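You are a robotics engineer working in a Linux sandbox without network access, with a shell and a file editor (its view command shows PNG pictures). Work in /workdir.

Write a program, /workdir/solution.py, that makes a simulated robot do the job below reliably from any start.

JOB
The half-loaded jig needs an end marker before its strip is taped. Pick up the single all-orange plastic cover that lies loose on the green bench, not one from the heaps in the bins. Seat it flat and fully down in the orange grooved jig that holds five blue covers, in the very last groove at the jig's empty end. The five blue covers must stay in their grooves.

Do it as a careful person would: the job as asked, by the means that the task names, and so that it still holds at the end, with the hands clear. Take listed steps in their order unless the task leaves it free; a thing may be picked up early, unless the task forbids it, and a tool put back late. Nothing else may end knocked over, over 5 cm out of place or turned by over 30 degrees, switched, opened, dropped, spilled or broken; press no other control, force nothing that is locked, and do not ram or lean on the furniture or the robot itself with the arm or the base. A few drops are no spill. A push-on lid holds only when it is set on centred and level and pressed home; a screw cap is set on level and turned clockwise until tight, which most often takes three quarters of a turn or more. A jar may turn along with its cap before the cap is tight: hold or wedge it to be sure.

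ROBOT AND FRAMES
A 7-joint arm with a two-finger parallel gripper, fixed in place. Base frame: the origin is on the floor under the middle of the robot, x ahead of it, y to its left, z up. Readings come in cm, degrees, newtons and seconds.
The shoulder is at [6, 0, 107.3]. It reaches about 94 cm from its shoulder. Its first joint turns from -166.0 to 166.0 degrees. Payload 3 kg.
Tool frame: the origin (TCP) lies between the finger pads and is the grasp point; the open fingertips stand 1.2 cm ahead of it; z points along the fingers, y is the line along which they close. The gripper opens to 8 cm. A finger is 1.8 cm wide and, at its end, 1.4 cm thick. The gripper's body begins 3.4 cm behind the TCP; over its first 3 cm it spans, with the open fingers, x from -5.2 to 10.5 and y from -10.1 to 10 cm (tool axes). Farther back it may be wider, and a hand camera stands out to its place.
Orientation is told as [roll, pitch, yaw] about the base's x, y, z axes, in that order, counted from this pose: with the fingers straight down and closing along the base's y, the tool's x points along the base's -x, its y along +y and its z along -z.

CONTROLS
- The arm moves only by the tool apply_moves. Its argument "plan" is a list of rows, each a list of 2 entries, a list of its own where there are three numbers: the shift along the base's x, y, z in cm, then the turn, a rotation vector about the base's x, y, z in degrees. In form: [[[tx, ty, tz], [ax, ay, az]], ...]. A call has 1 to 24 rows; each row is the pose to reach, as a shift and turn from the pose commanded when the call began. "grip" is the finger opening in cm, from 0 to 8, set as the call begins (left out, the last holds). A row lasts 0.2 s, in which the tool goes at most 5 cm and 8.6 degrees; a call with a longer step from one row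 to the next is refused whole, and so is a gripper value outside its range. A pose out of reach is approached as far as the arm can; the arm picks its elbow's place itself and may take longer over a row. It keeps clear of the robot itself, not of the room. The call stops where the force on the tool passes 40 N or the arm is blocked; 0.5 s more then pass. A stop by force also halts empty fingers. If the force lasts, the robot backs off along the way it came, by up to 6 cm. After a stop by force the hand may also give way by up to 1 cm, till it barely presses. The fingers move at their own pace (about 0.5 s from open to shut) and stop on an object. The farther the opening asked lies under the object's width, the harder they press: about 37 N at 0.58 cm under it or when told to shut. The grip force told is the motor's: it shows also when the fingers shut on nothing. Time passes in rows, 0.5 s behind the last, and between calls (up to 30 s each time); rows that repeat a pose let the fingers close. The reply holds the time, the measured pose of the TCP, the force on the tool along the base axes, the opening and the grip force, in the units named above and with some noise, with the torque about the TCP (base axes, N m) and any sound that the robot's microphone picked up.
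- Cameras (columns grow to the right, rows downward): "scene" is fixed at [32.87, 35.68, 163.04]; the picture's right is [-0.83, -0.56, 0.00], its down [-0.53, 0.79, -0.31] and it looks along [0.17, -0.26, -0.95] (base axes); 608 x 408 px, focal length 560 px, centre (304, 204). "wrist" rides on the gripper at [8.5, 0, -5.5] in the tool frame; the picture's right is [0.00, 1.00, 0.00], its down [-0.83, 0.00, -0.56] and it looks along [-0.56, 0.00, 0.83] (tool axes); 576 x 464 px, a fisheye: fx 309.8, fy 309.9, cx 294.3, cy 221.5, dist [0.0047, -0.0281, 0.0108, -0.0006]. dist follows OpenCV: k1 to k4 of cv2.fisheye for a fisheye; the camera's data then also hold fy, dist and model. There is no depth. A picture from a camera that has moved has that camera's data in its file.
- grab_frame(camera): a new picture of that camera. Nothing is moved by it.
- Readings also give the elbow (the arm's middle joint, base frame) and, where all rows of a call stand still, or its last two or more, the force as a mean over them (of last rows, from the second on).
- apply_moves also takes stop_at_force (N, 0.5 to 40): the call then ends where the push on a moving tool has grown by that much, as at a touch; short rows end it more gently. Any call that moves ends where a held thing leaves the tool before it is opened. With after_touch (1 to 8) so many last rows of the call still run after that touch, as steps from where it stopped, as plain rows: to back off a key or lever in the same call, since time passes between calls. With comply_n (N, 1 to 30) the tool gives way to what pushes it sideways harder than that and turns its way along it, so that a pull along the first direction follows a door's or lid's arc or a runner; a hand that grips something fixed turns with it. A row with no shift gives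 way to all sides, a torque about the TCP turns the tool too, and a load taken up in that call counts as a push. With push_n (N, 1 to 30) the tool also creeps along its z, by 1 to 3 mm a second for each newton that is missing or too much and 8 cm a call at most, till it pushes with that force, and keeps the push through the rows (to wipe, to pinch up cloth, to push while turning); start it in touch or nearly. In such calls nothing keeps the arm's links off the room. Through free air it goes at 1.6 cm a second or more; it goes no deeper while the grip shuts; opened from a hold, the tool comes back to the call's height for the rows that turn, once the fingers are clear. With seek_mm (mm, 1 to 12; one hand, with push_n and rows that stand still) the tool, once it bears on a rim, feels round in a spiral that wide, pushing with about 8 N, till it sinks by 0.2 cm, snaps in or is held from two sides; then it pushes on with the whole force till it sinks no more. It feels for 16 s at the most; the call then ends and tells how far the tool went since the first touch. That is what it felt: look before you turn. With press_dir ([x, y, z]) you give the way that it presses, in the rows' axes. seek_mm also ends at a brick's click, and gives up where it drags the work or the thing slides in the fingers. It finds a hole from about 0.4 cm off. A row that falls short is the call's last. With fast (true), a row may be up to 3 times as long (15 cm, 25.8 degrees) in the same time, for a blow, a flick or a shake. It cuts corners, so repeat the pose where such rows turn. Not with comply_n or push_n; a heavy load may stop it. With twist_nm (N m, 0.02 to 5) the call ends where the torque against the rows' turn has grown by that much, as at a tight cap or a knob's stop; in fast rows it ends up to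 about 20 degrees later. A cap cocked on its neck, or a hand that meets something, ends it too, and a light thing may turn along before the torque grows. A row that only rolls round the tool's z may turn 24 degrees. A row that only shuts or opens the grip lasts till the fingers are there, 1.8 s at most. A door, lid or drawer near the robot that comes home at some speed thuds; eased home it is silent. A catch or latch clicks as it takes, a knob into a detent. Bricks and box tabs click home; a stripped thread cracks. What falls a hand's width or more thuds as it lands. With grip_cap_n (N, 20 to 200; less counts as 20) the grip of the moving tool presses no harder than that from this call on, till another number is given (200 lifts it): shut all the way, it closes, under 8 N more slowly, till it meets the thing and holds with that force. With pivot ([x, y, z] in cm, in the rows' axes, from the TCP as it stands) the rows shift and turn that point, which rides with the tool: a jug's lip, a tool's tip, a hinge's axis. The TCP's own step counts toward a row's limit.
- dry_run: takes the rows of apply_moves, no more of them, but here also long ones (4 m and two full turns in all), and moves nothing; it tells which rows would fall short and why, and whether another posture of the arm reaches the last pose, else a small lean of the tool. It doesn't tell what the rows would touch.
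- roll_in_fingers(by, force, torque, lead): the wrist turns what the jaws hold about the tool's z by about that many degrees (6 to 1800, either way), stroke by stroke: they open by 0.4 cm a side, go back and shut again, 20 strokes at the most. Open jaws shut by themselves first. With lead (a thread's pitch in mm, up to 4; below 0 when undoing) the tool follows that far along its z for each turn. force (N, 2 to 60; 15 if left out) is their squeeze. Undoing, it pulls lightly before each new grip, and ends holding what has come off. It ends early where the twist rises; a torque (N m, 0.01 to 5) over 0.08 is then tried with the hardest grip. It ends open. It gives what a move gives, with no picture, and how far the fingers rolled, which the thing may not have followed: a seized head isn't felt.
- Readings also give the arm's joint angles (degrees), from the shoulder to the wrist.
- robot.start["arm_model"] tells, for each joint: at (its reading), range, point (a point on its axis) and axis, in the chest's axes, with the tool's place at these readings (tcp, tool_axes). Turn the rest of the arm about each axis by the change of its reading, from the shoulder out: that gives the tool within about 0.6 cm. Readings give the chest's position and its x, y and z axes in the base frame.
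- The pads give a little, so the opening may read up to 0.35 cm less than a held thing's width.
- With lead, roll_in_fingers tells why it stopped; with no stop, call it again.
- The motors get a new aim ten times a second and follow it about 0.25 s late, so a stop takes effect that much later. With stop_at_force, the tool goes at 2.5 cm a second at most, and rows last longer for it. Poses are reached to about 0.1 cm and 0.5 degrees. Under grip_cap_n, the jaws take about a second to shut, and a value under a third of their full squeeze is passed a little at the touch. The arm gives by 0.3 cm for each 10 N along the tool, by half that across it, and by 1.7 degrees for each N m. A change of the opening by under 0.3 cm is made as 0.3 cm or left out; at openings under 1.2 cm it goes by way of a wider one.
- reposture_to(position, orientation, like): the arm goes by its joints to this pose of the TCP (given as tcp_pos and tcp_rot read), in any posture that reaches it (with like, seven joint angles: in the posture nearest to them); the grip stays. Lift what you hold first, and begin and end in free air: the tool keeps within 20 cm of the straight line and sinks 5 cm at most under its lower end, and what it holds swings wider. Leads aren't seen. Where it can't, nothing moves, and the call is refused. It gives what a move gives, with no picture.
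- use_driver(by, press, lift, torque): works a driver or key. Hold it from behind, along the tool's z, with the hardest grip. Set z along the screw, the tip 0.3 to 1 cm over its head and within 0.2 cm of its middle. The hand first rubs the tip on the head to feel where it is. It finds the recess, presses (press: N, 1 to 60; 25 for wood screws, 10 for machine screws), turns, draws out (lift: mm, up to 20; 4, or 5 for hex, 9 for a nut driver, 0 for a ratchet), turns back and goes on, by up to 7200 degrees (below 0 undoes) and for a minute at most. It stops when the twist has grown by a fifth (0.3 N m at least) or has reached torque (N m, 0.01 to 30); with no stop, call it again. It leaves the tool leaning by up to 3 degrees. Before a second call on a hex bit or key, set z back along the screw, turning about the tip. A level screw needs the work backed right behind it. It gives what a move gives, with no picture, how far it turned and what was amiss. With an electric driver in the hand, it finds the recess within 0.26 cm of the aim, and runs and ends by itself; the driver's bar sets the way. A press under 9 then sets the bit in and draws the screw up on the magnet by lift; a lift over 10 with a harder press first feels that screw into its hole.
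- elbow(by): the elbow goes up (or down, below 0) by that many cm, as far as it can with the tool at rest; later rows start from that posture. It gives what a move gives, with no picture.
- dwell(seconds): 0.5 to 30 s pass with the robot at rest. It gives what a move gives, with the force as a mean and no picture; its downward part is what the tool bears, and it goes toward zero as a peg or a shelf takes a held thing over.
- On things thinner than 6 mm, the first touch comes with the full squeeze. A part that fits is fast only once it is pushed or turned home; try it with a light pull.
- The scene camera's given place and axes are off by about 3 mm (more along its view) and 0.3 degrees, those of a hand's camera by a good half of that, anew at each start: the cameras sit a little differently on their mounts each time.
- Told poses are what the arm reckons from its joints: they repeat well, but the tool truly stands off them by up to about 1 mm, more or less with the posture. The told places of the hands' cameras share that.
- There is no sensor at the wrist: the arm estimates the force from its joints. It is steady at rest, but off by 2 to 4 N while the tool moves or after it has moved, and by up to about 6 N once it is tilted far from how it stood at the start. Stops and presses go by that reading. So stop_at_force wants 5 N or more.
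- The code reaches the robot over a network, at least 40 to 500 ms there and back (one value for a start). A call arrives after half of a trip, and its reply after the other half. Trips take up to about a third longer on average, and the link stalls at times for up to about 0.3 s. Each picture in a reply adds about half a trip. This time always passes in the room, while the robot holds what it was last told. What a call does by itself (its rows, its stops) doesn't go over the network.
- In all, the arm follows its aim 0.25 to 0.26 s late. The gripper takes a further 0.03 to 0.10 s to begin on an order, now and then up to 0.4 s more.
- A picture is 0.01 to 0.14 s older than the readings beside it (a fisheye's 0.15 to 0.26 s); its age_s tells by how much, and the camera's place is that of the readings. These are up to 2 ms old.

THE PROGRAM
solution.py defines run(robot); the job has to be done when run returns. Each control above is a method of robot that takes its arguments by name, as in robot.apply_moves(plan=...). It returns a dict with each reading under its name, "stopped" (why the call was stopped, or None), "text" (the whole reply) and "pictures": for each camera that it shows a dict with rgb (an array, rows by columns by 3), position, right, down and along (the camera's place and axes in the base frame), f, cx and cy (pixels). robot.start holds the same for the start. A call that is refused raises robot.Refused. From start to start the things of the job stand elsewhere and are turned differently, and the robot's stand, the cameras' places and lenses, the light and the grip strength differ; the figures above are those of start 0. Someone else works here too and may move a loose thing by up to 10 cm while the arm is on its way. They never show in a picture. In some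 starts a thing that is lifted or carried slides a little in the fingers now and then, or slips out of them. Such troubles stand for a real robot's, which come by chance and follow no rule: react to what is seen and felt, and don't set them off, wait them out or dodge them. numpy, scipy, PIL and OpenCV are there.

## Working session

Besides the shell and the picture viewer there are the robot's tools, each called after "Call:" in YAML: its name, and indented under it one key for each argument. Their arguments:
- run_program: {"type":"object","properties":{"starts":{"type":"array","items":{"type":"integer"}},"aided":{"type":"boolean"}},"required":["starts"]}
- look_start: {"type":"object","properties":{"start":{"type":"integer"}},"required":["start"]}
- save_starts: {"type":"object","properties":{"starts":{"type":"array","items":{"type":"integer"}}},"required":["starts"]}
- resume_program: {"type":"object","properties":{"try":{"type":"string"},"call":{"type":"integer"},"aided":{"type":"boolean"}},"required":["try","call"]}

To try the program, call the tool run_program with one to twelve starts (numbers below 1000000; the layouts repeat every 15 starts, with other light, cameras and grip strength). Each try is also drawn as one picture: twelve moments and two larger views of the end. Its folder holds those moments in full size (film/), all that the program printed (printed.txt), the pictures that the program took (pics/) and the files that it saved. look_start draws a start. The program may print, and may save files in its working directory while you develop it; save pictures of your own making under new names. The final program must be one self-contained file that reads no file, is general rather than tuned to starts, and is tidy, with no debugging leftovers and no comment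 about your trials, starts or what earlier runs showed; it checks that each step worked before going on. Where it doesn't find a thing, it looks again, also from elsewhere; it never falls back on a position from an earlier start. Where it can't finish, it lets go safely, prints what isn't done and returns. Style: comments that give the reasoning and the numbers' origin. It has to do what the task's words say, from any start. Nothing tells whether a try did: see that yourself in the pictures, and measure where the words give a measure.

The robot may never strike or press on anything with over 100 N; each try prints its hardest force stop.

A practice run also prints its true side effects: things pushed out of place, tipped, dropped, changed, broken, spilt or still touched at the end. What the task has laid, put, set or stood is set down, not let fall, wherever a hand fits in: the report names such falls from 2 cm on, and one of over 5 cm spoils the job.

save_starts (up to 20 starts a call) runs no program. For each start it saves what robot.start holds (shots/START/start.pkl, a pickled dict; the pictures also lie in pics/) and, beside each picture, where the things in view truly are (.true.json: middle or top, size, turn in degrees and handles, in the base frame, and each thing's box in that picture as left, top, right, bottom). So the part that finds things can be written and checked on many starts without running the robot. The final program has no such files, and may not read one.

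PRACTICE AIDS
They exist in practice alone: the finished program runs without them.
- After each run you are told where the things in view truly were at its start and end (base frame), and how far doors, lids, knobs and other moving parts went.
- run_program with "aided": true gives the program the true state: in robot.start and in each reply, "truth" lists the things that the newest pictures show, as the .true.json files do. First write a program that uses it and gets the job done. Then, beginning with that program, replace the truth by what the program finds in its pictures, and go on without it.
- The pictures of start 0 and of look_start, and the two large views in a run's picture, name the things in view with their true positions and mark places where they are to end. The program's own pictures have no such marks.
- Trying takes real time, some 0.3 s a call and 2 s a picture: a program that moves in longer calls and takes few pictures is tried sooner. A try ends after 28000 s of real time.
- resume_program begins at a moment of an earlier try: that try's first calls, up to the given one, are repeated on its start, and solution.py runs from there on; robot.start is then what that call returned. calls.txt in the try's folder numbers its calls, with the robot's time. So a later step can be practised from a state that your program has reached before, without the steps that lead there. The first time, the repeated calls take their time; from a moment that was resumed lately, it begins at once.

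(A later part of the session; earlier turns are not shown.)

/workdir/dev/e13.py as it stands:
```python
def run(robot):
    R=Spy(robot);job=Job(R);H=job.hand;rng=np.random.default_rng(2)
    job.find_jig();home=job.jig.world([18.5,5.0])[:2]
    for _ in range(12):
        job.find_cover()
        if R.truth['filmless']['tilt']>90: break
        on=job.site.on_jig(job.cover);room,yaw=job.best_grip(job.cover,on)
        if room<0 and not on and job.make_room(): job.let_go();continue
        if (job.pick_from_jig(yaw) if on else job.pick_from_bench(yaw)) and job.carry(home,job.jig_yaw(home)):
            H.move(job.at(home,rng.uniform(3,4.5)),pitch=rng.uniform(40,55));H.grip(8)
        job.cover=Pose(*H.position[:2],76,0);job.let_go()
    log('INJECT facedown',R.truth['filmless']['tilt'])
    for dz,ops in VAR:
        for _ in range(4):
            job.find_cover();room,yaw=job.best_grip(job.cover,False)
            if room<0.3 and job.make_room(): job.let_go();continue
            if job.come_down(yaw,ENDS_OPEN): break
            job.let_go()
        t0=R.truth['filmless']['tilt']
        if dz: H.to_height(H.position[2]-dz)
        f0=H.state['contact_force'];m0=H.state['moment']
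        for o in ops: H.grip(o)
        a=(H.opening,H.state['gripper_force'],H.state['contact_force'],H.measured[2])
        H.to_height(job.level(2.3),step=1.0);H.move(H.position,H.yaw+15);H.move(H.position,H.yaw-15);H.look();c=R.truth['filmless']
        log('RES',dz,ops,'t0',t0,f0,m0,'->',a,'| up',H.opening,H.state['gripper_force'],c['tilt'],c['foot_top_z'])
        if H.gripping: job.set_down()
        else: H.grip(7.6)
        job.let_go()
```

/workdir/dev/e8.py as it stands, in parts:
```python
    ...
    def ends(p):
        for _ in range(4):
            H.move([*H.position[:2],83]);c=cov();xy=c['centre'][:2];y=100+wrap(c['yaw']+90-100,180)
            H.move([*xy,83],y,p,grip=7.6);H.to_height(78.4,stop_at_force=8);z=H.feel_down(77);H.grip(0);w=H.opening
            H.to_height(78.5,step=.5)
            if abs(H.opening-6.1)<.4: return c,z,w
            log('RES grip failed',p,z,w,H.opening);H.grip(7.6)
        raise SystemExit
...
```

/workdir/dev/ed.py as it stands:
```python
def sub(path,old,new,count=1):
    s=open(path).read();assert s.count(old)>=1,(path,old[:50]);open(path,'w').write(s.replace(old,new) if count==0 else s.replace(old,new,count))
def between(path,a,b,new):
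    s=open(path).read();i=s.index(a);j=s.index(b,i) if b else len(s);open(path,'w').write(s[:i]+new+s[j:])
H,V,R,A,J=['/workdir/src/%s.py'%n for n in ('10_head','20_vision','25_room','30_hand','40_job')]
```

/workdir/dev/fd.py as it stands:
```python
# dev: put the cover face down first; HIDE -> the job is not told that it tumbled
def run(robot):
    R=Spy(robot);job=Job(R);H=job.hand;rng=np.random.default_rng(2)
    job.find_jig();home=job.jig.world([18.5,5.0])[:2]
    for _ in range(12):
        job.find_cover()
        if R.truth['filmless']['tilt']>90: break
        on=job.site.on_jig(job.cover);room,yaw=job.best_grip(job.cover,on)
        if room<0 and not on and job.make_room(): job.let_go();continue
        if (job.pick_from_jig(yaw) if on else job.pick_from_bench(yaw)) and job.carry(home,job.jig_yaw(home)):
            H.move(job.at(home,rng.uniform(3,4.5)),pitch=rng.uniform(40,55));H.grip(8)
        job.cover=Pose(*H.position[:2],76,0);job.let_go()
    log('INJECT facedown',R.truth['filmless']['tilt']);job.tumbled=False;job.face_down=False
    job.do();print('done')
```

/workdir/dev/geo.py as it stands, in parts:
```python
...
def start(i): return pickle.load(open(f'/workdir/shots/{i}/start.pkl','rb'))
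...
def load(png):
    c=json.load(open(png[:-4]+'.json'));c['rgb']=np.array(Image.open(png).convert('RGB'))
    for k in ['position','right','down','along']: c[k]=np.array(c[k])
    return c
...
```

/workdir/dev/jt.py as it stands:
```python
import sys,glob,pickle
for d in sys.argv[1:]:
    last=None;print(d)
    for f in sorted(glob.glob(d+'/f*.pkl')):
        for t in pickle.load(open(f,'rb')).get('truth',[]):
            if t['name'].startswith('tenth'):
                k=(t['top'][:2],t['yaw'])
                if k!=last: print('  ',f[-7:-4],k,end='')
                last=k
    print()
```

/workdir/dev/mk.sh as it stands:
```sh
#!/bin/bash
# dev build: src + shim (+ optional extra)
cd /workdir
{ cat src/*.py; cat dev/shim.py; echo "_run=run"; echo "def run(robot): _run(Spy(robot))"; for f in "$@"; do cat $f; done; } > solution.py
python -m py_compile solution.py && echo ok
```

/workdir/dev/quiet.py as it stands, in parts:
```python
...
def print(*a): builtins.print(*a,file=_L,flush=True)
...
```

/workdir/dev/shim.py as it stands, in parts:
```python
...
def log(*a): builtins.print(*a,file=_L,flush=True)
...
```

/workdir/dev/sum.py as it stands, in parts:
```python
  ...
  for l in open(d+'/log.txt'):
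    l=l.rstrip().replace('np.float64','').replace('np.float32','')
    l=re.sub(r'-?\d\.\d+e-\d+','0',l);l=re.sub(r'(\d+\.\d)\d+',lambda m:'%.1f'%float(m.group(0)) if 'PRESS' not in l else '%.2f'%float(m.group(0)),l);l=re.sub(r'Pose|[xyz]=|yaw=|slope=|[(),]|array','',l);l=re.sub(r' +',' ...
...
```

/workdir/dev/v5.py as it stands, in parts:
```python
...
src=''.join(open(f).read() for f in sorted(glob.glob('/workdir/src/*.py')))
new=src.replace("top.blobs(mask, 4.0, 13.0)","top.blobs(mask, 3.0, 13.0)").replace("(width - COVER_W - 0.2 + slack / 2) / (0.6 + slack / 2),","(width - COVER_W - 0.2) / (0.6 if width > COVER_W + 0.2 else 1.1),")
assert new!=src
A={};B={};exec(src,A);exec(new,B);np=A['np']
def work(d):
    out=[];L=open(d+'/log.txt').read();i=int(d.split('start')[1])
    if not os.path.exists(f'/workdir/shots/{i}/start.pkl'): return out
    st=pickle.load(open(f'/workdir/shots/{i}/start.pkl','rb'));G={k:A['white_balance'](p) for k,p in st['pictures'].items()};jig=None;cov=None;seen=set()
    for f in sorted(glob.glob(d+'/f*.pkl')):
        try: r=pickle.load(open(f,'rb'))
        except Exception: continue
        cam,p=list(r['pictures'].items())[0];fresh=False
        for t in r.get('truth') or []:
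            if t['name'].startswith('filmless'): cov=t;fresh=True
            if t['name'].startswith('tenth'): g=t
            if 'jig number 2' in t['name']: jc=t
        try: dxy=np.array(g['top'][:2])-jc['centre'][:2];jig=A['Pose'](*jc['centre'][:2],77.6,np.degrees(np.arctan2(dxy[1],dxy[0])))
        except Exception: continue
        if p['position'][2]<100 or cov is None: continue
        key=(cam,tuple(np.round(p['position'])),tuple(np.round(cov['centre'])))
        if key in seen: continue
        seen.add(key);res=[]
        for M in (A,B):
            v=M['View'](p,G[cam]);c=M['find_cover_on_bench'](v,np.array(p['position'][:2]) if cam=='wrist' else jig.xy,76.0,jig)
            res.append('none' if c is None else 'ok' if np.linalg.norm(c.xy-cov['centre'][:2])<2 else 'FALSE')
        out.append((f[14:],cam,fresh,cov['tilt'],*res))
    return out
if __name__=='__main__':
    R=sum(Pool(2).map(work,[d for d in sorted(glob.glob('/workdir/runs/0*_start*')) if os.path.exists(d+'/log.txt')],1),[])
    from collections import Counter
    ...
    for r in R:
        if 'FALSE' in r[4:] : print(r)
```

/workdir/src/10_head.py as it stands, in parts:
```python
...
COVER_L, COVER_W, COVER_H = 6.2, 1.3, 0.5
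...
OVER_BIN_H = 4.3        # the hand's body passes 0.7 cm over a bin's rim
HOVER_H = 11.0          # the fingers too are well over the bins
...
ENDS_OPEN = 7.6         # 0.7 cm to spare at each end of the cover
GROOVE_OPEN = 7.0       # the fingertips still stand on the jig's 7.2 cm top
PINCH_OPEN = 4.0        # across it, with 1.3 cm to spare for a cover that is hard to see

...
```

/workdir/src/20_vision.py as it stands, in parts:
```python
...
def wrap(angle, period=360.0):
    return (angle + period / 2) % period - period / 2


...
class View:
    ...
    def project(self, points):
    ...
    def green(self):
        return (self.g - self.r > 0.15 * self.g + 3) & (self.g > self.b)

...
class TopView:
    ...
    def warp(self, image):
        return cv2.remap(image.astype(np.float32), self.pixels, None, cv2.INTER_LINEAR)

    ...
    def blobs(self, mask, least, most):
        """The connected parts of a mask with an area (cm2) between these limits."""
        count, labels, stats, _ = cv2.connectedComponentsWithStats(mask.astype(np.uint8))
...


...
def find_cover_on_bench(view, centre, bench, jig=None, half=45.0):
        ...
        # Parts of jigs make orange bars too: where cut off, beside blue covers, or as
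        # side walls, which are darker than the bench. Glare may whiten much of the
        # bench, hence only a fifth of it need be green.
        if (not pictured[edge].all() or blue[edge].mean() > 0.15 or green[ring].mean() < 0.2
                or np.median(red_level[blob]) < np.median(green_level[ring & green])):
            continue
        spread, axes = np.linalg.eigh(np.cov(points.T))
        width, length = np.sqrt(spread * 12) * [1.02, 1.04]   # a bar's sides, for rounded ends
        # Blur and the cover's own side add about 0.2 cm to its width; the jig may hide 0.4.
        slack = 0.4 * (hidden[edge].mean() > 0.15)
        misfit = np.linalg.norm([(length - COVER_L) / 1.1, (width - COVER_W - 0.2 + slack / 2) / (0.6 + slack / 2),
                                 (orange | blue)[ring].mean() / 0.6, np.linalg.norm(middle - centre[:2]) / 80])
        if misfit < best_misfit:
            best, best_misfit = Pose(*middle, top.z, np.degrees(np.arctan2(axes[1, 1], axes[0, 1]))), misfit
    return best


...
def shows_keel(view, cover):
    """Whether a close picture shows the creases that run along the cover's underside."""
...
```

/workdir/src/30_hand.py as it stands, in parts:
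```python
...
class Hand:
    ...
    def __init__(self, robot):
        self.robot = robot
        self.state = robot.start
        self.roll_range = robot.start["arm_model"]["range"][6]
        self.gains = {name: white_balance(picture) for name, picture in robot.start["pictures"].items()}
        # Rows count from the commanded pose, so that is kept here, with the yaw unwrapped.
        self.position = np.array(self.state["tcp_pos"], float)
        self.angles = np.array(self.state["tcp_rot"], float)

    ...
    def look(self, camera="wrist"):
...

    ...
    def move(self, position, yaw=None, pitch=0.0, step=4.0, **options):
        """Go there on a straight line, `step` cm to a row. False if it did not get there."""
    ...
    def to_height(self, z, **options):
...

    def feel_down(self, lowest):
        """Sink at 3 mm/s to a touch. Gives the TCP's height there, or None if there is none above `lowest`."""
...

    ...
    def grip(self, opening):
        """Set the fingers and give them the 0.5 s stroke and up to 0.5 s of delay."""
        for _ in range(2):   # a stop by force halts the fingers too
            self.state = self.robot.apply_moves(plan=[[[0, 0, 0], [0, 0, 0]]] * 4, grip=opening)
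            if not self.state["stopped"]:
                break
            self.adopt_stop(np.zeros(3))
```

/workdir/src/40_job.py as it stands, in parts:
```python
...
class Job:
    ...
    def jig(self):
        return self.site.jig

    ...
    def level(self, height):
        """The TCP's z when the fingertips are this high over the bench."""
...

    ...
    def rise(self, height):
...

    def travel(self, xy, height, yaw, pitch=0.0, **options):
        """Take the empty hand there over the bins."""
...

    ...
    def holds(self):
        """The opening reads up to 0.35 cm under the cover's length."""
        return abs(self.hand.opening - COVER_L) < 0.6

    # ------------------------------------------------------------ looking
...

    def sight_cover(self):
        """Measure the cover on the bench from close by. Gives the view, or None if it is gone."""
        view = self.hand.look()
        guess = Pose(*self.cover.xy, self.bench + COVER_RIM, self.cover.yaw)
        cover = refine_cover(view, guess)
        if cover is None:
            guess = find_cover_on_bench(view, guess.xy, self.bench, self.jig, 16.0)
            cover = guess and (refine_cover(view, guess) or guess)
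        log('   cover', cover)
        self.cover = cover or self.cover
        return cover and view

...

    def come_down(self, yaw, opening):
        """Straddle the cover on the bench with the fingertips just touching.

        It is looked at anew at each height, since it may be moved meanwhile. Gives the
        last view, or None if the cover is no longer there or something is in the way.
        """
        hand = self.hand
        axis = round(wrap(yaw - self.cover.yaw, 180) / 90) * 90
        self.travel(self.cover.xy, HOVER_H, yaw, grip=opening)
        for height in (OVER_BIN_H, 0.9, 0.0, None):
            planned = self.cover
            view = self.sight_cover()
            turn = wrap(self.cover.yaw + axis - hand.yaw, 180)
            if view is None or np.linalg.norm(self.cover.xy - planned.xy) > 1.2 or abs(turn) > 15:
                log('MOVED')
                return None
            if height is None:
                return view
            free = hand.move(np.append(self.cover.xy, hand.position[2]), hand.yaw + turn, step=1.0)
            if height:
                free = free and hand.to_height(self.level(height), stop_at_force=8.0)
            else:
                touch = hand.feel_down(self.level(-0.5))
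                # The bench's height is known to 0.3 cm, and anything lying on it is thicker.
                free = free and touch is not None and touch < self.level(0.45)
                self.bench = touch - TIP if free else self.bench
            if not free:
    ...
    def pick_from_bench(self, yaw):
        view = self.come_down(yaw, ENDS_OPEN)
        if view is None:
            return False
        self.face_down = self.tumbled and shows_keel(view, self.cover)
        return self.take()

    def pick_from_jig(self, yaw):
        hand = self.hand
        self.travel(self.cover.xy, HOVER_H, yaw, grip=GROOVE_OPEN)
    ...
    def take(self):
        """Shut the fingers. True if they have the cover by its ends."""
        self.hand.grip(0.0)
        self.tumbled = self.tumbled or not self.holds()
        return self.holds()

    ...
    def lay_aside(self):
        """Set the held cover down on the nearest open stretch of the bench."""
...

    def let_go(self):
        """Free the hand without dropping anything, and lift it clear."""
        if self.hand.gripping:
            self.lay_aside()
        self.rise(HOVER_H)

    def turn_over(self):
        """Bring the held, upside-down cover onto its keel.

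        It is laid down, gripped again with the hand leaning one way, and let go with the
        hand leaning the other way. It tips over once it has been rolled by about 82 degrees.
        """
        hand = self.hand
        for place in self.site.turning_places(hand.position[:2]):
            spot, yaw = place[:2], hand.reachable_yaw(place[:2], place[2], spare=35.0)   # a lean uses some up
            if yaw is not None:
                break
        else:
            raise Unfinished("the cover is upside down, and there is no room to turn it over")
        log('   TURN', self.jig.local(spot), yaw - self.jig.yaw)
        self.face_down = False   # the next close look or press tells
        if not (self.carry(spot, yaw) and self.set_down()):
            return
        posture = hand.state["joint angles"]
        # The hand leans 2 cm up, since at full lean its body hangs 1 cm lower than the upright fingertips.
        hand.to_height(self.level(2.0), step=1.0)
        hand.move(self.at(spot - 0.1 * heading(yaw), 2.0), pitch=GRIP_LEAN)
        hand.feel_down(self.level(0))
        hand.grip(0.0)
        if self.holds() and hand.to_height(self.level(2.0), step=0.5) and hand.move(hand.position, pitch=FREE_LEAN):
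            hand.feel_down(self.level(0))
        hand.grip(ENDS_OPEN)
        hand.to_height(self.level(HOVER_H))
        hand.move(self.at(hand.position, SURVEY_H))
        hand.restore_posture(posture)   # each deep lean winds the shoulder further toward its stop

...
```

```bash
cd /workdir/dev; cat > v6.py <<'EOF'
from v5 import *
cv2=A['cv2'];ims=[]
for f in ['011_start5/f120','015_start21/f060','022_start28/f060','026_start0/f053','026_start3/f052','030_start19/f003','032_start6/f027','033_start25/f183','036_start16/f003','037_start16/f306']:
    d='/workdir/runs/'+f.split('/')[0];i=int(d.split('start')[1]);st=pickle.load(open(f'/workdir/shots/{i}/start.pkl','rb'))
    for ff in sorted(glob.glob(d+'/f*.pkl')):
        r=pickle.load(open(ff,'rb'))
        for t in r.get('truth') or []:
            if t['name'].startswith('filmless'): cov=t
            if t['name'].startswith('tenth'): g=t
            if 'jig number 2' in t['name']: jc=t
        if ff.endswith(f+'.pkl'): break
    dxy=np.array(g['top'][:2])-jc['centre'][:2];jig=A['Pose'](*jc['centre'][:2],77.6,np.degrees(np.arctan2(dxy[1],dxy[0])))
    cam,p=list(r['pictures'].items())[0];v=B['View'](p,A['white_balance'](st['pictures'][cam]));ctr=np.array(p['position'][:2]) if cam=='wrist' else jig.xy
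    c=B['find_cover_on_bench'](v,ctr,76.0,jig);u=v.project([*c.xy,76.4]).astype(int);im=np.pad(np.asarray(p['rgb'])[...,:3],((60,60),(60,60),(0,0)))
    im=cv2.resize(im[u[1]:u[1]+120,u[0]:u[0]+120],(300,300))[...,::-1].copy();cv2.circle(im,(150,150),4,(255,0,255),-1);cv2.putText(im,f+' %d'%np.linalg.norm(c.xy-ctr),(3,15),0,.5,(0,255,255),1);ims.append(im)
cv2.imwrite('o.png',np.vstack([np.hstack(ims[:5]),np.hstack(ims[5:])]))
EOF
python v6.py
```

```text
(no output)
```

View /workdir/dev/o.png

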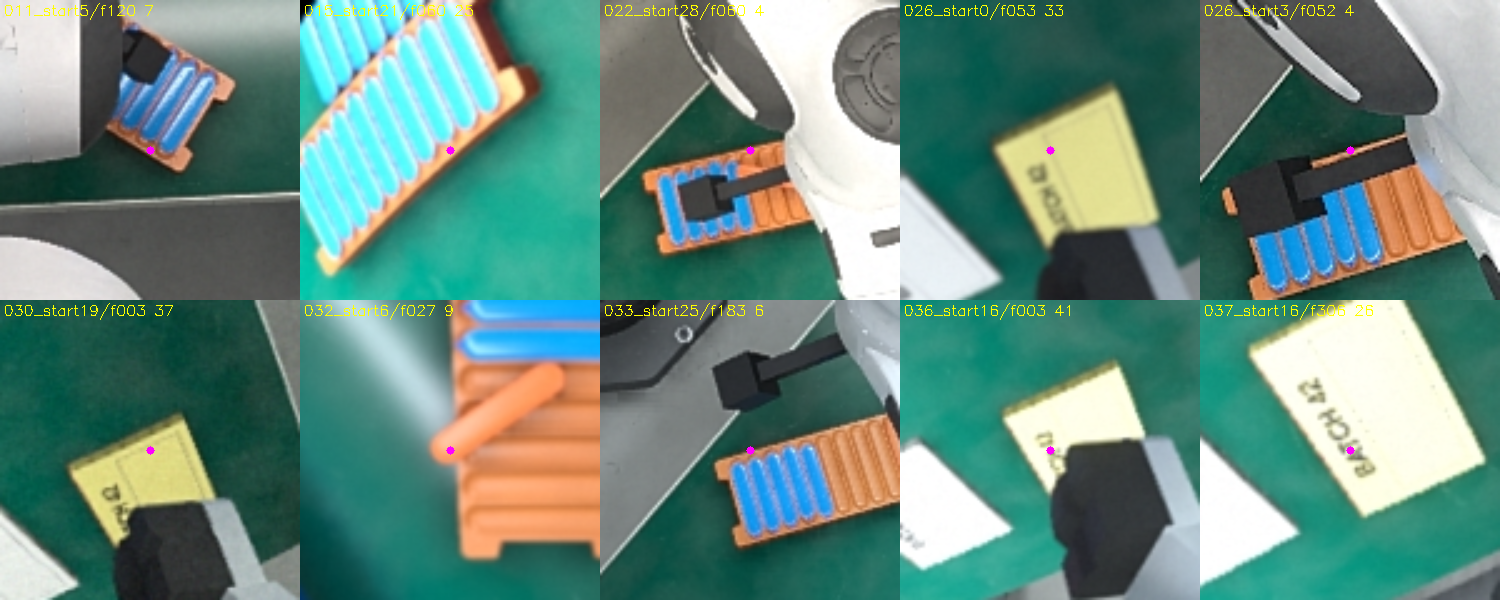

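```bash
cd /workdir; cp -r src dev/src_ctx7; cat > dev/e.py <<'EOF'
from ed import *
sub(V,"top.blobs(mask, 4.0, 13.0)","top.blobs(mask, 3.0, 13.0)")
sub(V,'''        # Blur and the cover's own side add about 0.2 cm to its width; the jig may hide 0.4.
        slack = 0.4 * (hidden[edge].mean() > 0.15)
''','''        # Blur and the cover's own side add about 0.2 cm to its width. The jig may hide 0.4,
        # and out in the open a bar 0.7 narrower is the cover standing on its edge.
        slack = 0.4 if hidden[edge].mean() > 0.15 else 0.7 if green[ring].mean() > 0.8 else 0.0
''')
sub(H,'''PINCH_OPEN = 4.0 ''','''HOLD = 5.4              # far enough under its length for the full squeeze; too wide to catch it as it slips
PINCH_OPEN = 4.0 ''')
sub(A,'''        self.roll_range =''','''        self.clamped = False   # shut on the cover, whether or not it is still there
        self.roll_range =''')
sub(A,'''        for _ in range(2):   # a stop by force halts''','''        self.clamped = opening < COVER_L
        for _ in range(2):   # a stop by force halts''')
sub(J,'''        """The opening reads up to 0.35 cm under the cover's length."""
        return abs(self.hand.opening - COVER_L) < 0.6
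''','''        """Whether the cover is held by its ends. The opening reads up to 0.35 cm under its length."""
        return self.hand.gripping and abs(self.hand.opening - COVER_L) < 0.5
''')
sub(J,'''        self.face_down = self.tumbled and shows_keel(view, self.cover)
        return self.take()
''','''        self.face_down = self.tumbled and shows_keel(view, self.cover)
        if self.face_down:   # its rim is then only 0.12 cm up, so both fingertips are pressed to the bench
            self.hand.to_height(self.hand.position[2] - 0.2)
        return self.take()
''')
sub(J,'''        self.hand.grip(0.0)
        self.tumbled = self.tumbled or not self.holds()''','''        # Upside down, it tips up if one finger meets it first and fast, so it is nudged to the middle.
        for opening in (COVER_L + 0.5, COVER_L + 0.1, HOLD) if self.face_down else (HOLD,):
            self.hand.grip(opening)
        self.tumbled = self.tumbled or not self.holds()''')
sub(J,'''            self.lay_aside()
        self.rise(HOVER_H)''','''            self.lay_aside()
        elif self.hand.clamped:   # it may hang on unfelt by an edge, so the fingers open while they are low
            self.hand.grip(min(self.hand.opening + 1.6, GROOVE_OPEN))
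        self.rise(HOVER_H)''')
sub(J,'''        hand.feel_down(self.level(0))
        hand.grip(0.0)
''','''        hand.feel_down(self.level(0))
        hand.grip(HOLD)
''')
between(J,'''        It is looked at anew at each height''','''            free = hand.move(np.append(self.cover.xy''','''        It is looked at anew at each height, since it may be moved meanwhile. Gives the
        last view, or None if the cover is no longer there or something is in the way.
        """
        hand = self.hand
        self.travel(self.cover.xy, HOVER_H, yaw, grip=ENDS_OPEN)
        for height in (OVER_BIN_H, 0.9, 0.0, None):
            planned, view = self.cover, hand.look()
            # Close by, one that stands on its edge does not fit the outline; the grip then tells.
            found = self.sight_cover(view) or height is None
            turn = wrap(self.cover.yaw + 90 - hand.yaw, 180)
            if not found or np.linalg.norm(self.cover.xy - planned.xy) > 1.2 or abs(turn) > 15:
                log('MOVED')
                return None
            if height is None:
                return view
''')
sub(J,'def come_down(self, yaw, opening):','def come_down(self, yaw):')
sub(J,'self.come_down(yaw, ENDS_OPEN)','self.come_down(yaw)')
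sub(J,'''    def sight_cover(self):
        """Measure the cover on the bench from close by. Gives the view, or None if it is gone."""
        view = self.hand.look()
''','''    def sight_cover(self, view):
        """Measure the cover on the bench in a close view. False if it is gone."""
''')
sub(J,'return cover and view','return cover is not None')
EOF
cd dev; python e.py; cd ..; sed -i 's/come_down(yaw,ENDS_OPEN)/come_down(yaw)/' dev/e13.py
python - <<'EOF'
s=open('/workdir/dev/v5.py').read()
i=s.index("src=''");j=s.index("assert new")
s=s[:i]+"src=''.join(open(f).read() for f in sorted(glob.glob('/workdir/dev/src_ctx7/*.py')))\nnew=''.join(open(f).read() for f in sorted(glob.glob('/workdir/src/*.py')))\n"+s[j:]
s=s.replace("if 'FALSE' in r[4:] : print(r)","if r[4]!=r[5]: print(r)")
open('/workdir/dev/v5.py','w').write(s)
EOF
cd dev; python v5.py
```

```text
Counter({('wrist', 'ok', 'ok'): 378, ('scene', 'ok', 'ok'): 214, ('wrist', 'none', 'none'): 190, ('scene', 'none', 'none'): 180, ('wrist', 'FALSE', 'FALSE'): 14, ('scene', 'none', 'FALSE'): 3, ('scene', 'FALSE', 'FALSE'): 3, ('wrist', 'none', 'ok'): 2, ('wrist', 'none', 'FALSE'): 2, ('wrist', 'FALSE', 'ok'): 2, ('scene', 'none', 'ok'): 1})
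('011_start5/f120.pkl', 'scene', True, 1, 'none', 'FALSE')
('016_start5/f471.pkl', 'wrist', True, 0, 'none', 'ok')
('016_start5/f477.pkl', 'wrist', True, 0, 'none', 'ok')
('026_start3/f052.pkl', 'scene', True, 0, 'none', 'FALSE')
('030_start19/f003.pkl', 'wrist', True, 0, 'none', 'FALSE')
('032_start6/f027.pkl', 'wrist', True, 0, 'none', 'FALSE')
('033_start25/f183.pkl', 'scene', True, 0, 'none', 'FALSE')
('037_start16/f306.pkl', 'wrist', True, 105, 'FALSE', 'ok')
('037_start16/f307.pkl', 'scene', True, 105, 'none', 'ok')
('037_start16/f326.pkl', 'wrist', True, 105, 'FALSE', 'ok')
```

```bash
cd /workdir/dev; cat > v7.py <<'EOF'
from v5 import *
for f in ['011_start5/f120','016_start5/f471','026_start3/f052','030_start19/f003','032_start6/f027','033_start25/f183','037_start16/f306','037_start16/f307','037_start16/f326','037_start16/f332']:
    d='/workdir/runs/'+f.split('/')[0];i=int(d.split('start')[1]);st=pickle.load(open(f'/workdir/shots/{i}/start.pkl','rb'))
    for ff in sorted(glob.glob(d+'/f*.pkl')):
        r=pickle.load(open(ff,'rb'))
        for t in r.get('truth') or []:
            if t['name'].startswith('filmless'): cov=t
            if t['name'].startswith('tenth'): g=t
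            if 'jig number 2' in t['name']: jc=t
        if ff.endswith(f+'.pkl'): break
    dxy=np.array(g['top'][:2])-jc['centre'][:2];jig=A['Pose'](*jc['centre'][:2],77.6,np.degrees(np.arctan2(dxy[1],dxy[0])))
    cam,p=list(r['pictures'].items())[0];ctr=np.array(p['position'][:2]) if cam=='wrist' else jig.xy;o=[]
    for a in ('3.0','3.5','4.0','4.5'):
        M={};exec(new.replace('mask, 3.0, 13','mask, %s, 13'%a),M)
        c=M['find_cover_on_bench'](M['View'](p,A['white_balance'](st['pictures'][cam])),ctr,76.0,jig)
        o.append('none' if c is None else 'ok' if np.linalg.norm(c.xy-cov['centre'][:2])<2 else 'FALSE')
    print(f,o)
EOF
python v7.py
```

```text
011_start5/f120 ['FALSE', 'none', 'none', 'none']
016_start5/f471 ['ok', 'none', 'none', 'none']
026_start3/f052 ['FALSE', 'FALSE', 'none', 'none']
030_start19/f003 ['FALSE', 'FALSE', 'none', 'none']
032_start6/f027 ['FALSE', 'none', 'none', 'none']
033_start25/f183 ['FALSE', 'FALSE', 'none', 'none']
037_start16/f306 ['ok', 'ok', 'ok', 'ok']
037_start16/f307 ['ok', 'ok', 'ok', 'ok']
037_start16/f326 ['ok', 'ok', 'ok', 'ok']
037_start16/f332 ['ok', 'ok', 'ok', 'ok']
```

```bash
cd /workdir; sed -i 's/top.blobs(mask, 3.0, 13.0)/top.blobs(mask, 4.0, 13.0)/' src/20_vision.py; bash dev/mk.sh dev/fd.py
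```

```text
ok
```

Call:
run_program:
  starts: [16,9,31,37]
  aided: true

```text
start 16: the program ran to its end; ended at 780 s after 487 calls; force stops 1, the hardest at 40 N; side effects: none; picture: runs/041_start16/film.png
truly, at the start (base frame, cm): filmless cover middle [41.1, 65.8, 76.2], turned 140.0 degrees; tenth groove of jig 2 top [19.1, 68.1, 77.3], turned 55.0 degrees; plastic cover middle [30.1, 60.7, 77.6], turned 55.0 degrees; plastic cover middle [28.9, 61.5, 77.6], turned 55.0 degrees; plastic cover middle [27.7, 62.3, 77.6], turned 55.0 degrees; plastic cover middle [26.3, 63.0, 77.6], turned 55.0 degrees; plastic cover middle [25.3, 64.1, 77.6], turned 55.0 degrees; grooved jig number 2 middle [24.6, 64.3, 76.8], turned 55.0 degrees; plastic cover middle [26.7, 80.6, 82.2], turned -173.0 degrees; plastic cover middle [28.1, 82.4, 84.2], turned 8.0 degrees; plastic cover middle [26.3, 81.5, 82.6], turned 137.0 degrees; plastic cover middle [20.8, 81.6, 81.9], turned -176.0 degrees; plastic cover middle [27.4, 82.9, 83.2], turned -66.0 degrees; plastic cover middle [26.8, 83.4, 83.7], turned -95.0 degrees; plastic cover middle [29.3, 81.9, 81.9], turned -96.0 degrees
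truly, at the end (base frame, cm): filmless cover middle [19.0, 68.1, 77.6], turned -124.0 degrees; tenth groove of jig 2 top [19.1, 68.1, 77.3], turned 55.0 degrees; plastic cover middle [28.1, 82.4, 84.2], turned 8.0 degrees; plastic cover middle [25.3, 64.1, 77.6], turned 55.0 degrees; plastic cover middle [26.7, 80.6, 82.2], turned -173.0 degrees; plastic cover middle [26.3, 63.0, 77.6], turned 55.0 degrees; plastic cover middle [26.3, 81.5, 82.6], turned 137.0 degrees; plastic cover middle [20.8, 81.6, 81.9], turned -176.0 degrees; plastic cover middle [27.7, 62.3, 77.6], turned 55.0 degrees; plastic cover middle [26.8, 83.4, 83.7], turned -95.0 degrees; grooved jig number 2 middle [24.6, 64.4, 76.8], turned 55.0 degrees; plastic cover middle [27.4, 82.9, 83.2], turned -66.0 degrees; plastic cover middle [28.9, 61.5, 77.6], turned 55.0 degrees; plastic cover middle [30.1, 60.7, 77.6], turned 55.0 degrees; plastic cover middle [29.3, 81.9, 81.9], turned -96.0 degrees; plastic cover middle [18.9, 84.0, 82.4], turned 31.0 degrees
done

start 9: the program ran to its end; ended at 306 s after 168 calls; force stops 0; side effects: none; picture: runs/041_start9/film.png
truly, at the start (base frame, cm): filmless cover middle [33.2, 57.5, 76.2], turned 100.0 degrees; tenth groove of jig 2 top [9.1, 58.1, 77.3], turned 55.0 degrees; plastic cover middle [15.3, 54.1, 77.6], turned 55.0 degrees; plastic cover middle [16.3, 53.0, 77.6], turned 55.0 degrees; grooved jig number 2 middle [14.6, 54.3, 76.8], turned 55.0 degrees; plastic cover middle [17.7, 52.3, 77.6], turned 55.0 degrees; plastic cover middle [18.9, 51.5, 77.6], turned 55.0 degrees; plastic cover middle [10.8, 71.6, 81.9], turned -176.0 degrees; plastic cover middle [20.1, 50.7, 77.6], turned 55.0 degrees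; plastic cover middle [16.7, 70.6, 82.2], turned -173.0 degrees; plastic cover middle [16.3, 71.5, 82.6], turned 137.0 degrees; plastic cover middle [18.1, 72.4, 84.2], turned 8.0 degrees; plastic cover middle [8.9, 74.0, 82.4], turned 31.0 degrees; plastic cover middle [16.8, 73.4, 83.7], turned -95.0 degrees; plastic cover middle [17.4, 72.9, 83.2], turned -66.0 degrees; plastic cover middle [15.7, 73.8, 82.4], turned 148.0 degrees
truly, at the end (base frame, cm): filmless cover middle [9.1, 58.2, 77.6], turned 55.0 degrees; tenth groove of jig 2 top [9.1, 58.2, 77.3], turned 55.0 degrees; plastic cover middle [15.3, 54.1, 77.6], turned 55.0 degrees; plastic cover middle [16.3, 53.0, 77.6], turned 55.0 degrees; plastic cover middle [18.1, 72.4, 84.2], turned 8.0 degrees; plastic cover middle [16.7, 70.6, 82.2], turned -173.0 degrees; plastic cover middle [16.3, 71.5, 82.6], turned 137.0 degrees; plastic cover middle [17.7, 52.3, 77.6], turned 55.0 degrees; grooved jig number 2 middle [14.6, 54.4, 76.8], turned 55.0 degrees; plastic cover middle [10.8, 71.6, 81.9], turned -176.0 degrees; plastic cover middle [18.9, 51.5, 77.6], turned 55.0 degrees; plastic cover middle [16.8, 73.4, 83.7], turned -95.0 degrees; plastic cover middle [17.4, 72.9, 83.2], turned -66.0 degrees; plastic cover middle [20.1, 50.7, 77.6], turned 55.0 degrees; plastic cover middle [19.3, 71.9, 81.9], turned -96.0 degrees; plastic cover middle [8.9, 74.0, 82.4], turned 31.0 degrees
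done

start 31: the program ran to its end; ended at 363 s after 197 calls; force stops 0; side effects: none; picture: runs/041_start31/film.png
truly, at the start (base frame, cm): filmless cover middle [41.1, 65.8, 76.2], turned 140.0 degrees; tenth groove of jig 2 top [19.1, 68.1, 77.3], turned 55.0 degrees; plastic cover middle [30.1, 60.7, 77.6], turned 55.0 degrees; plastic cover middle [28.9, 61.5, 77.6], turned 55.0 degrees; plastic cover middle [27.7, 62.3, 77.6], turned 55.0 degrees; plastic cover middle [26.3, 63.0, 77.6], turned 55.0 degrees; plastic cover middle [25.3, 64.1, 77.6], turned 55.0 degrees; grooved jig number 2 middle [24.6, 64.3, 76.8], turned 55.0 degrees
truly, at the end (base frame, cm): filmless cover middle [19.4, 68.6, 77.6], turned 54.0 degrees; tenth groove of jig 2 top [19.4, 68.6, 77.3], turned 54.0 degrees; plastic cover middle [28.1, 82.4, 84.2], turned 8.0 degrees; plastic cover middle [25.4, 64.3, 77.6], turned 53.0 degrees; plastic cover middle [26.7, 80.6, 82.2], turned -173.0 degrees; plastic cover middle [26.3, 81.5, 82.6], turned 137.0 degrees; plastic cover middle [26.4, 63.2, 77.6], turned 54.0 degrees; plastic cover middle [20.8, 81.6, 81.9], turned -176.0 degrees; plastic cover middle [27.8, 62.6, 77.6], turned 53.0 degrees; plastic cover middle [26.8, 83.4, 83.7], turned -95.0 degrees; plastic cover middle [27.4, 82.9, 83.2], turned -66.0 degrees; grooved jig number 2 middle [24.7, 64.7, 76.8], turned 54.0 degrees; plastic cover middle [29.0, 61.7, 77.6], turned 53.0 degrees; plastic cover middle [30.1, 60.8, 77.6], turned 53.0 degrees; plastic cover middle [29.3, 81.9, 81.9], turned -96.0 degrees; plastic cover middle [25.7, 83.8, 82.4], turned 148.0 degrees
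done

start 37: the program ran to its end; ended at 341 s after 193 calls; force stops 0; side effects: none; picture: runs/041_start37/film.png
truly, at the start (base frame, cm): filmless cover middle [28.4, 60.5, 76.2], turned 106.0 degrees; tenth groove of jig 2 top [9.1, 63.1, 77.3], turned 55.0 degrees; batch ticket pad middle [-22.0, 61.0, 76.4], turned -3.0 degrees; plastic cover middle [15.3, 59.1, 77.6], turned 55.0 degrees; grooved jig number 2 middle [14.6, 59.3, 76.8], turned 55.0 degrees; plastic cover middle [16.3, 58.0, 77.6], turned 55.0 degrees; plastic cover middle [17.7, 57.3, 77.6], turned 55.0 degrees; plastic cover middle [18.9, 56.5, 77.6], turned 55.0 degrees; batch ticket pad middle [-21.0, 73.0, 76.4], turned 4.0 degrees; plastic cover middle [20.1, 55.7, 77.6], turned 55.0 degrees
truly, at the end (base frame, cm): filmless cover middle [9.1, 63.2, 77.6], turned 56.0 degrees; tenth groove of jig 2 top [9.1, 63.1, 77.3], turned 55.0 degrees; plastic cover middle [15.3, 59.1, 77.6], turned 55.0 degrees; plastic cover middle [18.1, 77.4, 84.2], turned 8.0 degrees; plastic cover middle [16.7, 75.6, 82.2], turned -173.0 degrees; plastic cover middle [16.3, 58.0, 77.6], turned 55.0 degrees; plastic cover middle [16.3, 76.5, 82.6], turned 137.0 degrees; plastic cover middle [17.7, 57.3, 77.6], turned 55.0 degrees; plastic cover middle [10.8, 76.6, 81.9], turned -176.0 degrees; grooved jig number 2 middle [14.6, 59.4, 76.8], turned 55.0 degrees; plastic cover middle [16.8, 78.4, 83.7], turned -95.0 degrees; plastic cover middle [17.4, 77.9, 83.2], turned -66.0 degrees; plastic cover middle [18.9, 56.5, 77.6], turned 55.0 degrees; plastic cover middle [20.1, 55.7, 77.6], turned 55.0 degrees; plastic cover middle [19.3, 76.9, 81.9], turned -96.0 degrees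; plastic cover middle [15.7, 78.8, 82.4], turned 148.0 degrees
done
```

```bash
cd /workdir; python dev/sum.py runs/041_*; python dev/jt.py runs/041_*; grep -c thud runs/041_*/log.txt
```

```text
== runs/041_start16
 ROUTE [1.0 1.0 1.0 1.0 1.0 1.0 1.0 1.0 1.0 1.0 1.0 1.0 1.0  ; [24] t=44 [6.9 71.1 80.4 stopped in row 6: the held thing left the tool; the commande [] ; ROUTE [1.0 1.0 1.0 1.0 1.0 1.0] ; ROUTE [1.0 1.0 1.0] ; 
INJECT facedown 180 ;
[205] 8.5 70.0 76.2 55.1 0.0  room 1.2 145.1 | T [8.4 69.7 76.2] y56 t180 rel-4.89.7 ;
[222] 10.0 71.9 76.4 53.9 0.0  room -1.2 143.9 | T [9.8 71.7 76.2] y54 t180 rel-2.49.7 ; DRAG [-1. -4.] ;
[234] 9.2 68.3 76.4 53.5 0.0  room 2.4 143.5 | T [9.0 68.0 76.2] y54 t180 rel-5.98.2 ; TURN [12.8 10.7] -132.2 ; ROUTE [1.0 1.0 1.0 1.0 1.0 1.0 1.0 1.0 1.0 1.0 1.0 1.0 1.0  ; [252] t=385 [1.4 60.6 78.2 stopped 
[257] 4.2 63.3 76.4 -169.5 0.0  room 6.3 100.5 | T [4.0 63.0 76.2] y11 t180 rel-12.89.4 ; TURN [15.9 13.0] 21.4 ; ROUTE [1.0 1.0 1.0 1.0 1.0 1.0 1.0 1.0 1.0 1.0] ; [286] t=445 [4.3 63.1 79.2 stopped in row 5: t
[293] 2.7 63.7 76.4 145.3 0.0  room 9.7 55.3 | T [2.5 63.4 76.2] y144 t180 rel-13.410.9 ; TURN [17.3 13.7 ] 22.8 ; ROUTE [1.0 1.0 1.0 1.0 1.0 1.0 1.0 1.0 1.0 1.0 1.0 1.0 1.0  ; [322] t=510 [2.8 63.2 79.2 stoppe
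[329] 3.6 64.7 76.4 144.9 0.0  room 7.4 234.9 | T [3.4 64.4 76.2] y144 t0 rel-12.010.7 ; ROUTE [1.0 1.0 1.0 1.0 1.0 1.0 1.3 2.3 2.3 2.3 2.3 2.3 2.3  ; [344] t=544 [20.9 66.2 79.5 stopped in row 14: the held thi
[352] -12.9 68.6 76.4 177.2 0.0  room 7.8 87.2 | T [20.9 65.8 77.7] y53 t3 rel-0.9-2.8 ;MOVED ;
[360] 20.4 65.9 77.0 42.5 13.9  room -1.7 132.5 | T [20.9 65.8 77.7] y53 t3 rel-0.9-2.8 ; LIFT True 0.4 222.5 ; ASIDE [10.4 59.9] 1.1 ; ROUTE [3.5 3.5 3.5 3.5 3.5 3.5 2.5 2.2 2.2 2.2] ; [369] t=586 [10.4 59.9 7
[374] 10.4 60.8 76.4 -137.5 0.0  room 2.0 132.5 | T [10.2 60.5 76.2] y43 t180 rel-11.32.9 ; [389] t=614 [10.5 60.7 77.2 stopped in row 1: the force on the tool passed its limit at [] ; TURN [13.0 11.3] 18.4 ; R
[411] 7.2 64.3 76.4 120.9 0.0  room 7.4 210.9 | T [7.0 64.1 76.2] y-59 t180 rel-10.27.6 ; TURN [14.7 11.7] 19.8 ; ROUTE [1.0 1.0 1.0 1.0 1.0 1.0 1.0 1.0] ; [440] t=709 [6.1 63.3 79.3 stopped in row 12: the held
[447] 9.2 62.4 76.4 -151.9 0.0  room 2.0 118.1 | T [9.1 62.1 76.2] y-152 t0 rel-10.74.8 ; ROUTE [1.0 1.0 1.0 1.3 2.3 2.3 2.3 2.3 2.3 2.3 2.3 2.3] ; PRESS 1.60 0.22
done
== runs/041_start31
 ROUTE [1.0 1.0 1.0 1.0 1.0 1.0 1.0 1.0 1.0 1.0 1.0 1.0 1.0  ; ROUTE [1.0 1.0 1.0] ;
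INJECT facedown 180 ;
[57] 8.7 69.2 76.3 61.1 0.0  room 1.9 151.1 | T [8.5 69.3 76.2] y61 t180 rel-5.19.4 ; ROUTE [1.0 1.0 1.0 1.0 1.3 2.3 2.3 2.3 2.3 2.3 2.3 2.3] ;
[87] 19.8 67.6 78.0 69.0 0.0 ON room 0.6 159.0 | T [19.7 67.6 77.8] y68 t171 rel-0.0-0.9 ; ROUTE [2.3 2.3 2.3 2.3 2.3] ; PRESS 1.60 0.45 ;
[103] 19.2 68.0 77.8 55.6 0.0 ON room 0.8 145.6 down | T [18.8 68.2 77.7] y56 t165 rel-0.00.2 ;
[128] 20.8 66.7 78.0 99.0 0.0 ON room 0.4 189.0 down | T [20.6 66.8 77.9] y99 t180 rel-0.8-2.0 ; TURN [14.8 12.1] 21.7 ; ROUTE [2.3 2.3 2.3 2.3 2.3 2.3 1.3 1.0 1.0 1.0 1.0 1.0 1.0] ;
[157] 6.3 63.3 76.4 80.1 0.0  room 7.8 170.1 | T [6.2 63.4 76.2] y80 t0 rel-12.07.6 ; ROUTE [1.0 1.0 1.0 1.0 1.0 1.3 2.3 2.3 2.3 2.3 2.3 2.3 2.3] ; PRESS 1.60 0.23
done
== runs/041_start37
MOVED ; ROUTE [2.3 2.3 2.3 2.3 2.3 2.3 2.3 1.3 1.3 2.3 2.3 2.3 2.3  ; ROUTE [1.0 1.0 1.0] ; ROUTE [1.0 1.0 1.0] ;
INJECT facedown 180 ;
[86] -1.3 64.9 76.1 55.3 0.0  room 1.2 145.3 | T [-1.5 64.8 76.2] y55 t180 rel-4.79.7 ;
[103] -0.5 66.1 76.4 54.0 0.0  room -0.3 144.0 | T [-0.7 66.0 76.2] y54 t180 rel-3.29.7 ; DRAG [-4. 0.] ;
[115] -4.0 66.2 76.4 54.2 0.0  room 2.3 144.2 | Told [-0.7 66.0 76.2] y54 t180 rel-3.29.7 ; TURN [19.4 10.2 ] 61.4 ; ROUTE [1.0 1.0 1.0 1.0 1.0 1.0 1.0 1.0 1.0 1.0] ;
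[152] -6.3 62.5 76.4 123.4 0.0  room 5.7 213.4 | T [-6.5 62.4 76.2] y123 t0 rel-9.512.4 ; ROUTE [1.0 1.0 1.0 1.0 1.0 1.0 1.3 2.3 2.3 2.3 2.3 2.3 3.3  ; PRESS 1.55 0.27
done
== runs/041_start9
MOVED ; ROUTE [1.0 1.0 1.0 1.3 2.3 2.3 2.3 2.3 1.3 1.0 1.3 2.3 2.3  ;
INJECT facedown 180 ;
[45] -1.9 59.2 76.2 56.5 0.0  room 2.1 146.5 | T [-1.7 59.3 76.2] y56 t180 rel-5.29.5 ; ROUTE [1.0 1.0 1.0 1.0 1.3 2.3 2.3 2.3 2.3 2.3 2.3 2.3] ; PRESS 1.63 0.43 ;
[68] 8.9 58.0 77.7 55.5 0.0 ON room 1.0 145.5 down | T [8.8 58.2 77.7] y54 t166 rel-0.10.3 ; TURN [18.5 9.3] 61.5 ; ROUTE [2.3 2.3 2.3 2.3 2.3 2.3 2.3 2.3 2.3 2.3 2.3 2.3] ; [87] t=154 [-3.1 56.6 79.5 stopped i
[92] 0.9 55.8 76.4 102.6 0.0  room 4.6 192.6 | T [1.0 55.9 76.2] y103 t180 rel-6.55.3 ; TURN [18.3 9.5] 61.4 ; ROUTE [1.0 1.0 1.0 1.0 1.0 1.0 1.0] ;
[128] -5.7 57.0 76.4 114.8 0.0  room 6.7 204.8 | T [-5.6 57.1 76.2] y115 t0 rel-9.311.4 ; ROUTE [1.0 1.0 1.0 1.0 1.0 1.3 2.3 2.3 2.3 2.3 2.3 3.3 4.3  ; PRESS 1.58 0.23
done
runs/041_start16
   001 ([19.1, 68.1], 55.0)
runs/041_start31
   001 ([19.1, 68.1], 55.0)   080 ([19.0, 68.1], 56.0)   124 ([19.4, 68.6], 54.0)
runs/041_start37
   001 ([9.1, 63.1], 55.0)
runs/041_start9
   001 ([9.1, 58.1], 55.0)   091 ([9.1, 58.2], 55.0)
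runs/041_start16/log.txt:0
runs/041_start31/log.txt:0
runs/041_start37/log.txt:0
runs/041_start9/log.txt:0
```

```bash
cd /workdir; grep -A12 "^  \[34[4-9]\]" runs/041_start16/log.txt | sed -E 's/np.float64//g; s/J \[[^]]*\]//; s/F \[[^]]*\]//; s/([0-9]\.[0-9]{2})[0-9]+/\1/g' | cut -c1-150 | head -24; cd dev; cat > v8.py <<'EOF'
import sys,pickle,re,glob,os
from multiprocessing import Pool
new=''.join(open(f).read() for f in sorted(glob.glob('/workdir/src/*.py')))
new=new.replace("        if misfit < best_misfit:\n","        if misfit<1: CAND.append((middle,misfit,len(points)*top.cell**2/(length*width),float(np.median(top.warp(view.hue)[blob])),green[ring].mean(),green[edge].mean(),length,width))\n        if misfit < best_misfit:\n")
A={'CAND':[]};exec(new,A);np=A['np']
def work(d):
    out=[];i=int(d.split('start')[1])
    if not os.path.exists(f'/workdir/shots/{i}/start.pkl'): return out
    st=pickle.load(open(f'/workdir/shots/{i}/start.pkl','rb'));G={k:A['white_balance'](p) for k,p in st['pictures'].items()};jig=None;cov=None;seen=set()
    for f in sorted(glob.glob(d+'/f*.pkl')):
        try: r=pickle.load(open(f,'rb'))
        except Exception: continue
        cam,p=list(r['pictures'].items())[0];fresh=False
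        for t in r.get('truth') or []:
            if t['name'].startswith('filmless'): cov=t;fresh=True
            if t['name'].startswith('tenth'): g=t
            if 'jig number 2' in t['name']: jc=t
        try: dxy=np.array(g['top'][:2])-jc['centre'][:2];jig=A['Pose'](*jc['centre'][:2],77.6,np.degrees(np.arctan2(dxy[1],dxy[0])))
        except Exception: continue
        if p['position'][2]<100 or not fresh: continue
        key=(cam,tuple(np.round(p['position'])),tuple(np.round(cov['centre'])))
        if key in seen: continue
        seen.add(key);A['CAND'].clear()
        A['find_cover_on_bench'](A['View'](p,G[cam]),np.array(p['position'][:2]) if cam=='wrist' else jig.xy,76.0,jig)
        for c in A['CAND']: out.append((f[14:],cam,np.linalg.norm(c[0]-cov['centre'][:2])<2.5,c[1:]))
    return out
if __name__=='__main__':
    R=sum(Pool(2).map(work,[d for d in sorted(glob.glob('/workdir/runs/0*_start*')) if os.path.exists(d+'/log.txt')],1),[])
    pickle.dump(R,open('cand.pkl','wb'))
    print('misfit fill hue greenring greenedge len wid')
    T=np.array([r[3] for r in R if r[2]]);print(len(T));print(np.percentile(T,[0,.5,2,50,98,99.5,100],axis=0).round(2))
    for r in R:
        if not r[2]: print(r[0],r[1],np.round(r[3],2))
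EOF
python v8.py
```

```text
  [344] t=544 [20.87, 66.16, 79.5] [0.0, -0.1, 145.1]  w 5.4 0.0  {} stopped in row 14: the held thing left the tool; the command []
  [345] t=546 [20.86, 66.16, 79.51] [-0.1, -0.1, 145.2]  w 6.99 0.1  {'grip': 7.0}  []
  [346] t=547 [20.87, 66.13, 88.24] [-0.1, -0.1, 145.2]  w 6.99 0.1  {}  []
  [347] t=549 [20.86, 66.11, 102.24] [-0.1, -0.1, 145.2]  w 7.98 0.0  {'grip': 8.0}  []
  [348] look wrist T [20.9, 65.8, 77.7] y53 t3 z[77.3, 78.1] rel(-0.9,-2.8)
  [349] look scene T [20.9, 65.8, 77.7] y53 t3 z[77.3, 78.1] rel(-0.9,-2.8)
  [350] t=552 [-11.04, 67.67, 102.15] [-0.1, 0.0, 145.2]  w 7.98 0.1  {'grip': 8.0}  []
  [351] look wrist T(old) [20.9, 65.8, 77.7] y53 t3 z[77.3, 78.1] rel(-0.9,-2.8)
  [352] look scene T [20.9, 65.8, 77.7] y53 t3 z[77.3, 78.1] rel(-0.9,-2.8)
ATTEMPT Pose(x=(-12.90), y=(68.59), z=(76.41), yaw=(177.20), slope=0.0) on_jig False room 7.84 87.20 down False blocked False
  [353] t=555 [-12.87, 68.6, 88.16] [-0.1, 0.1, 87.0]  w 7.58 0.1  {'grip': 7.6}  []
  [354] look wrist T [20.9, 65.8, 77.7] y53 t3 z[77.3, 78.1] rel(-0.9,-2.8)
   cover None
MOVED
  [355] t=558 [-12.93, 68.63, 102.24] [-0.1, -0.1, 145.4]  w 7.98 0.0  {'grip': 8.0}  []
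  [356] look wrist T [20.9, 65.8, 77.7] y53 t3 z[77.3, 78.1] rel(-0.9,-2.8)
  [357] look scene T [20.9, 65.8, 77.7] y53 t3 z[77.3, 78.1] rel(-0.9,-2.8)
  [358] t=562 [19.2, 68.47, 88.22] [-0.1, -0.1, 145.3]  w 7.98 0.0  {'grip': 8.0}  []
misfit fill hue greenring greenedge len wid
1204
[[0.08 0.66 0.16 0.23 0.   5.19 0.76]
 [0.11 0.78 0.17 0.34 0.02 5.42 0.88]
 [0.13 0.89 0.18 0.42 0.14 5.7  1.13]
 [0.39 0.96 0.26 0.92 0.73 6.13 1.51]
 [0.71 0.97 0.53 1.   0.89 6.36 1.68]
 [0.86 0.97 0.56 1.   0.91 6.63 1.73]
 [0.98 0.97 0.66 1.   0.92 7.22 1.76]]
015_start21/f060.pkl wrist [0.99 0.91 0.38 0.45 0.31 5.86 1.02]
022_start0/f089.pkl wrist [1.   0.78 0.48 0.22 0.04 5.67 1.92]
022_start28/f060.pkl scene [0.51 0.9  0.26 0.51 0.31 6.28 0.91]
022_start28/f060.pkl scene [0.33 0.95 0.25 0.3  0.26 6.14 1.05]
022_start28/f087.pkl scene [0.9  0.87 0.26 0.51 0.3  6.41 0.98]
026_start0/f053.pkl wrist [0.89 0.58 0.81 0.2  0.   5.45 1.7 ]
030_start19/f178.pkl wrist [0.88 0.46 0.8  0.45 0.07 7.03 1.35]
030_start19/f329.pkl scene [0.55 0.73 0.4  0.41 0.35 6.04 1.58]
033_start25/f111.pkl scene [0.7  0.95 0.27 0.5  0.32 6.07 0.75]
033_start25/f143.pkl scene [0.7  0.95 0.27 0.5  0.32 6.07 0.75]
037_start16/f102.pkl wrist [0.78 0.46 0.67 0.56 0.11 6.58 1.87]
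037_start16/f102.pkl wrist [0.72 0.74 0.7  0.24 0.   5.86 1.17]
037_start16/f158.pkl scene [0.62 0.93 0.77 0.38 0.07 6.53 1.68]
037_start16/f204.pkl scene [0.82 0.8  0.76 0.4  0.07 5.69 1.22]
037_start16/f306.pkl wrist [0.43 0.68 0.7  0.26 0.   6.01 1.41]
037_start16/f326.pkl wrist [0.74 0.94 0.73 0.26 0.   5.57 1.34]
037_start16/f332.pkl wrist [0.94 0.95 0.73 0.24 0.   5.36 1.25]
037_start16/f524.pkl wrist [0.62 0.87 0.71 0.26 0.   5.89 1.26]
041_start16/f410.pkl wrist [0.69 0.77 0.71 0.35 0.   6.37 1.83]
```

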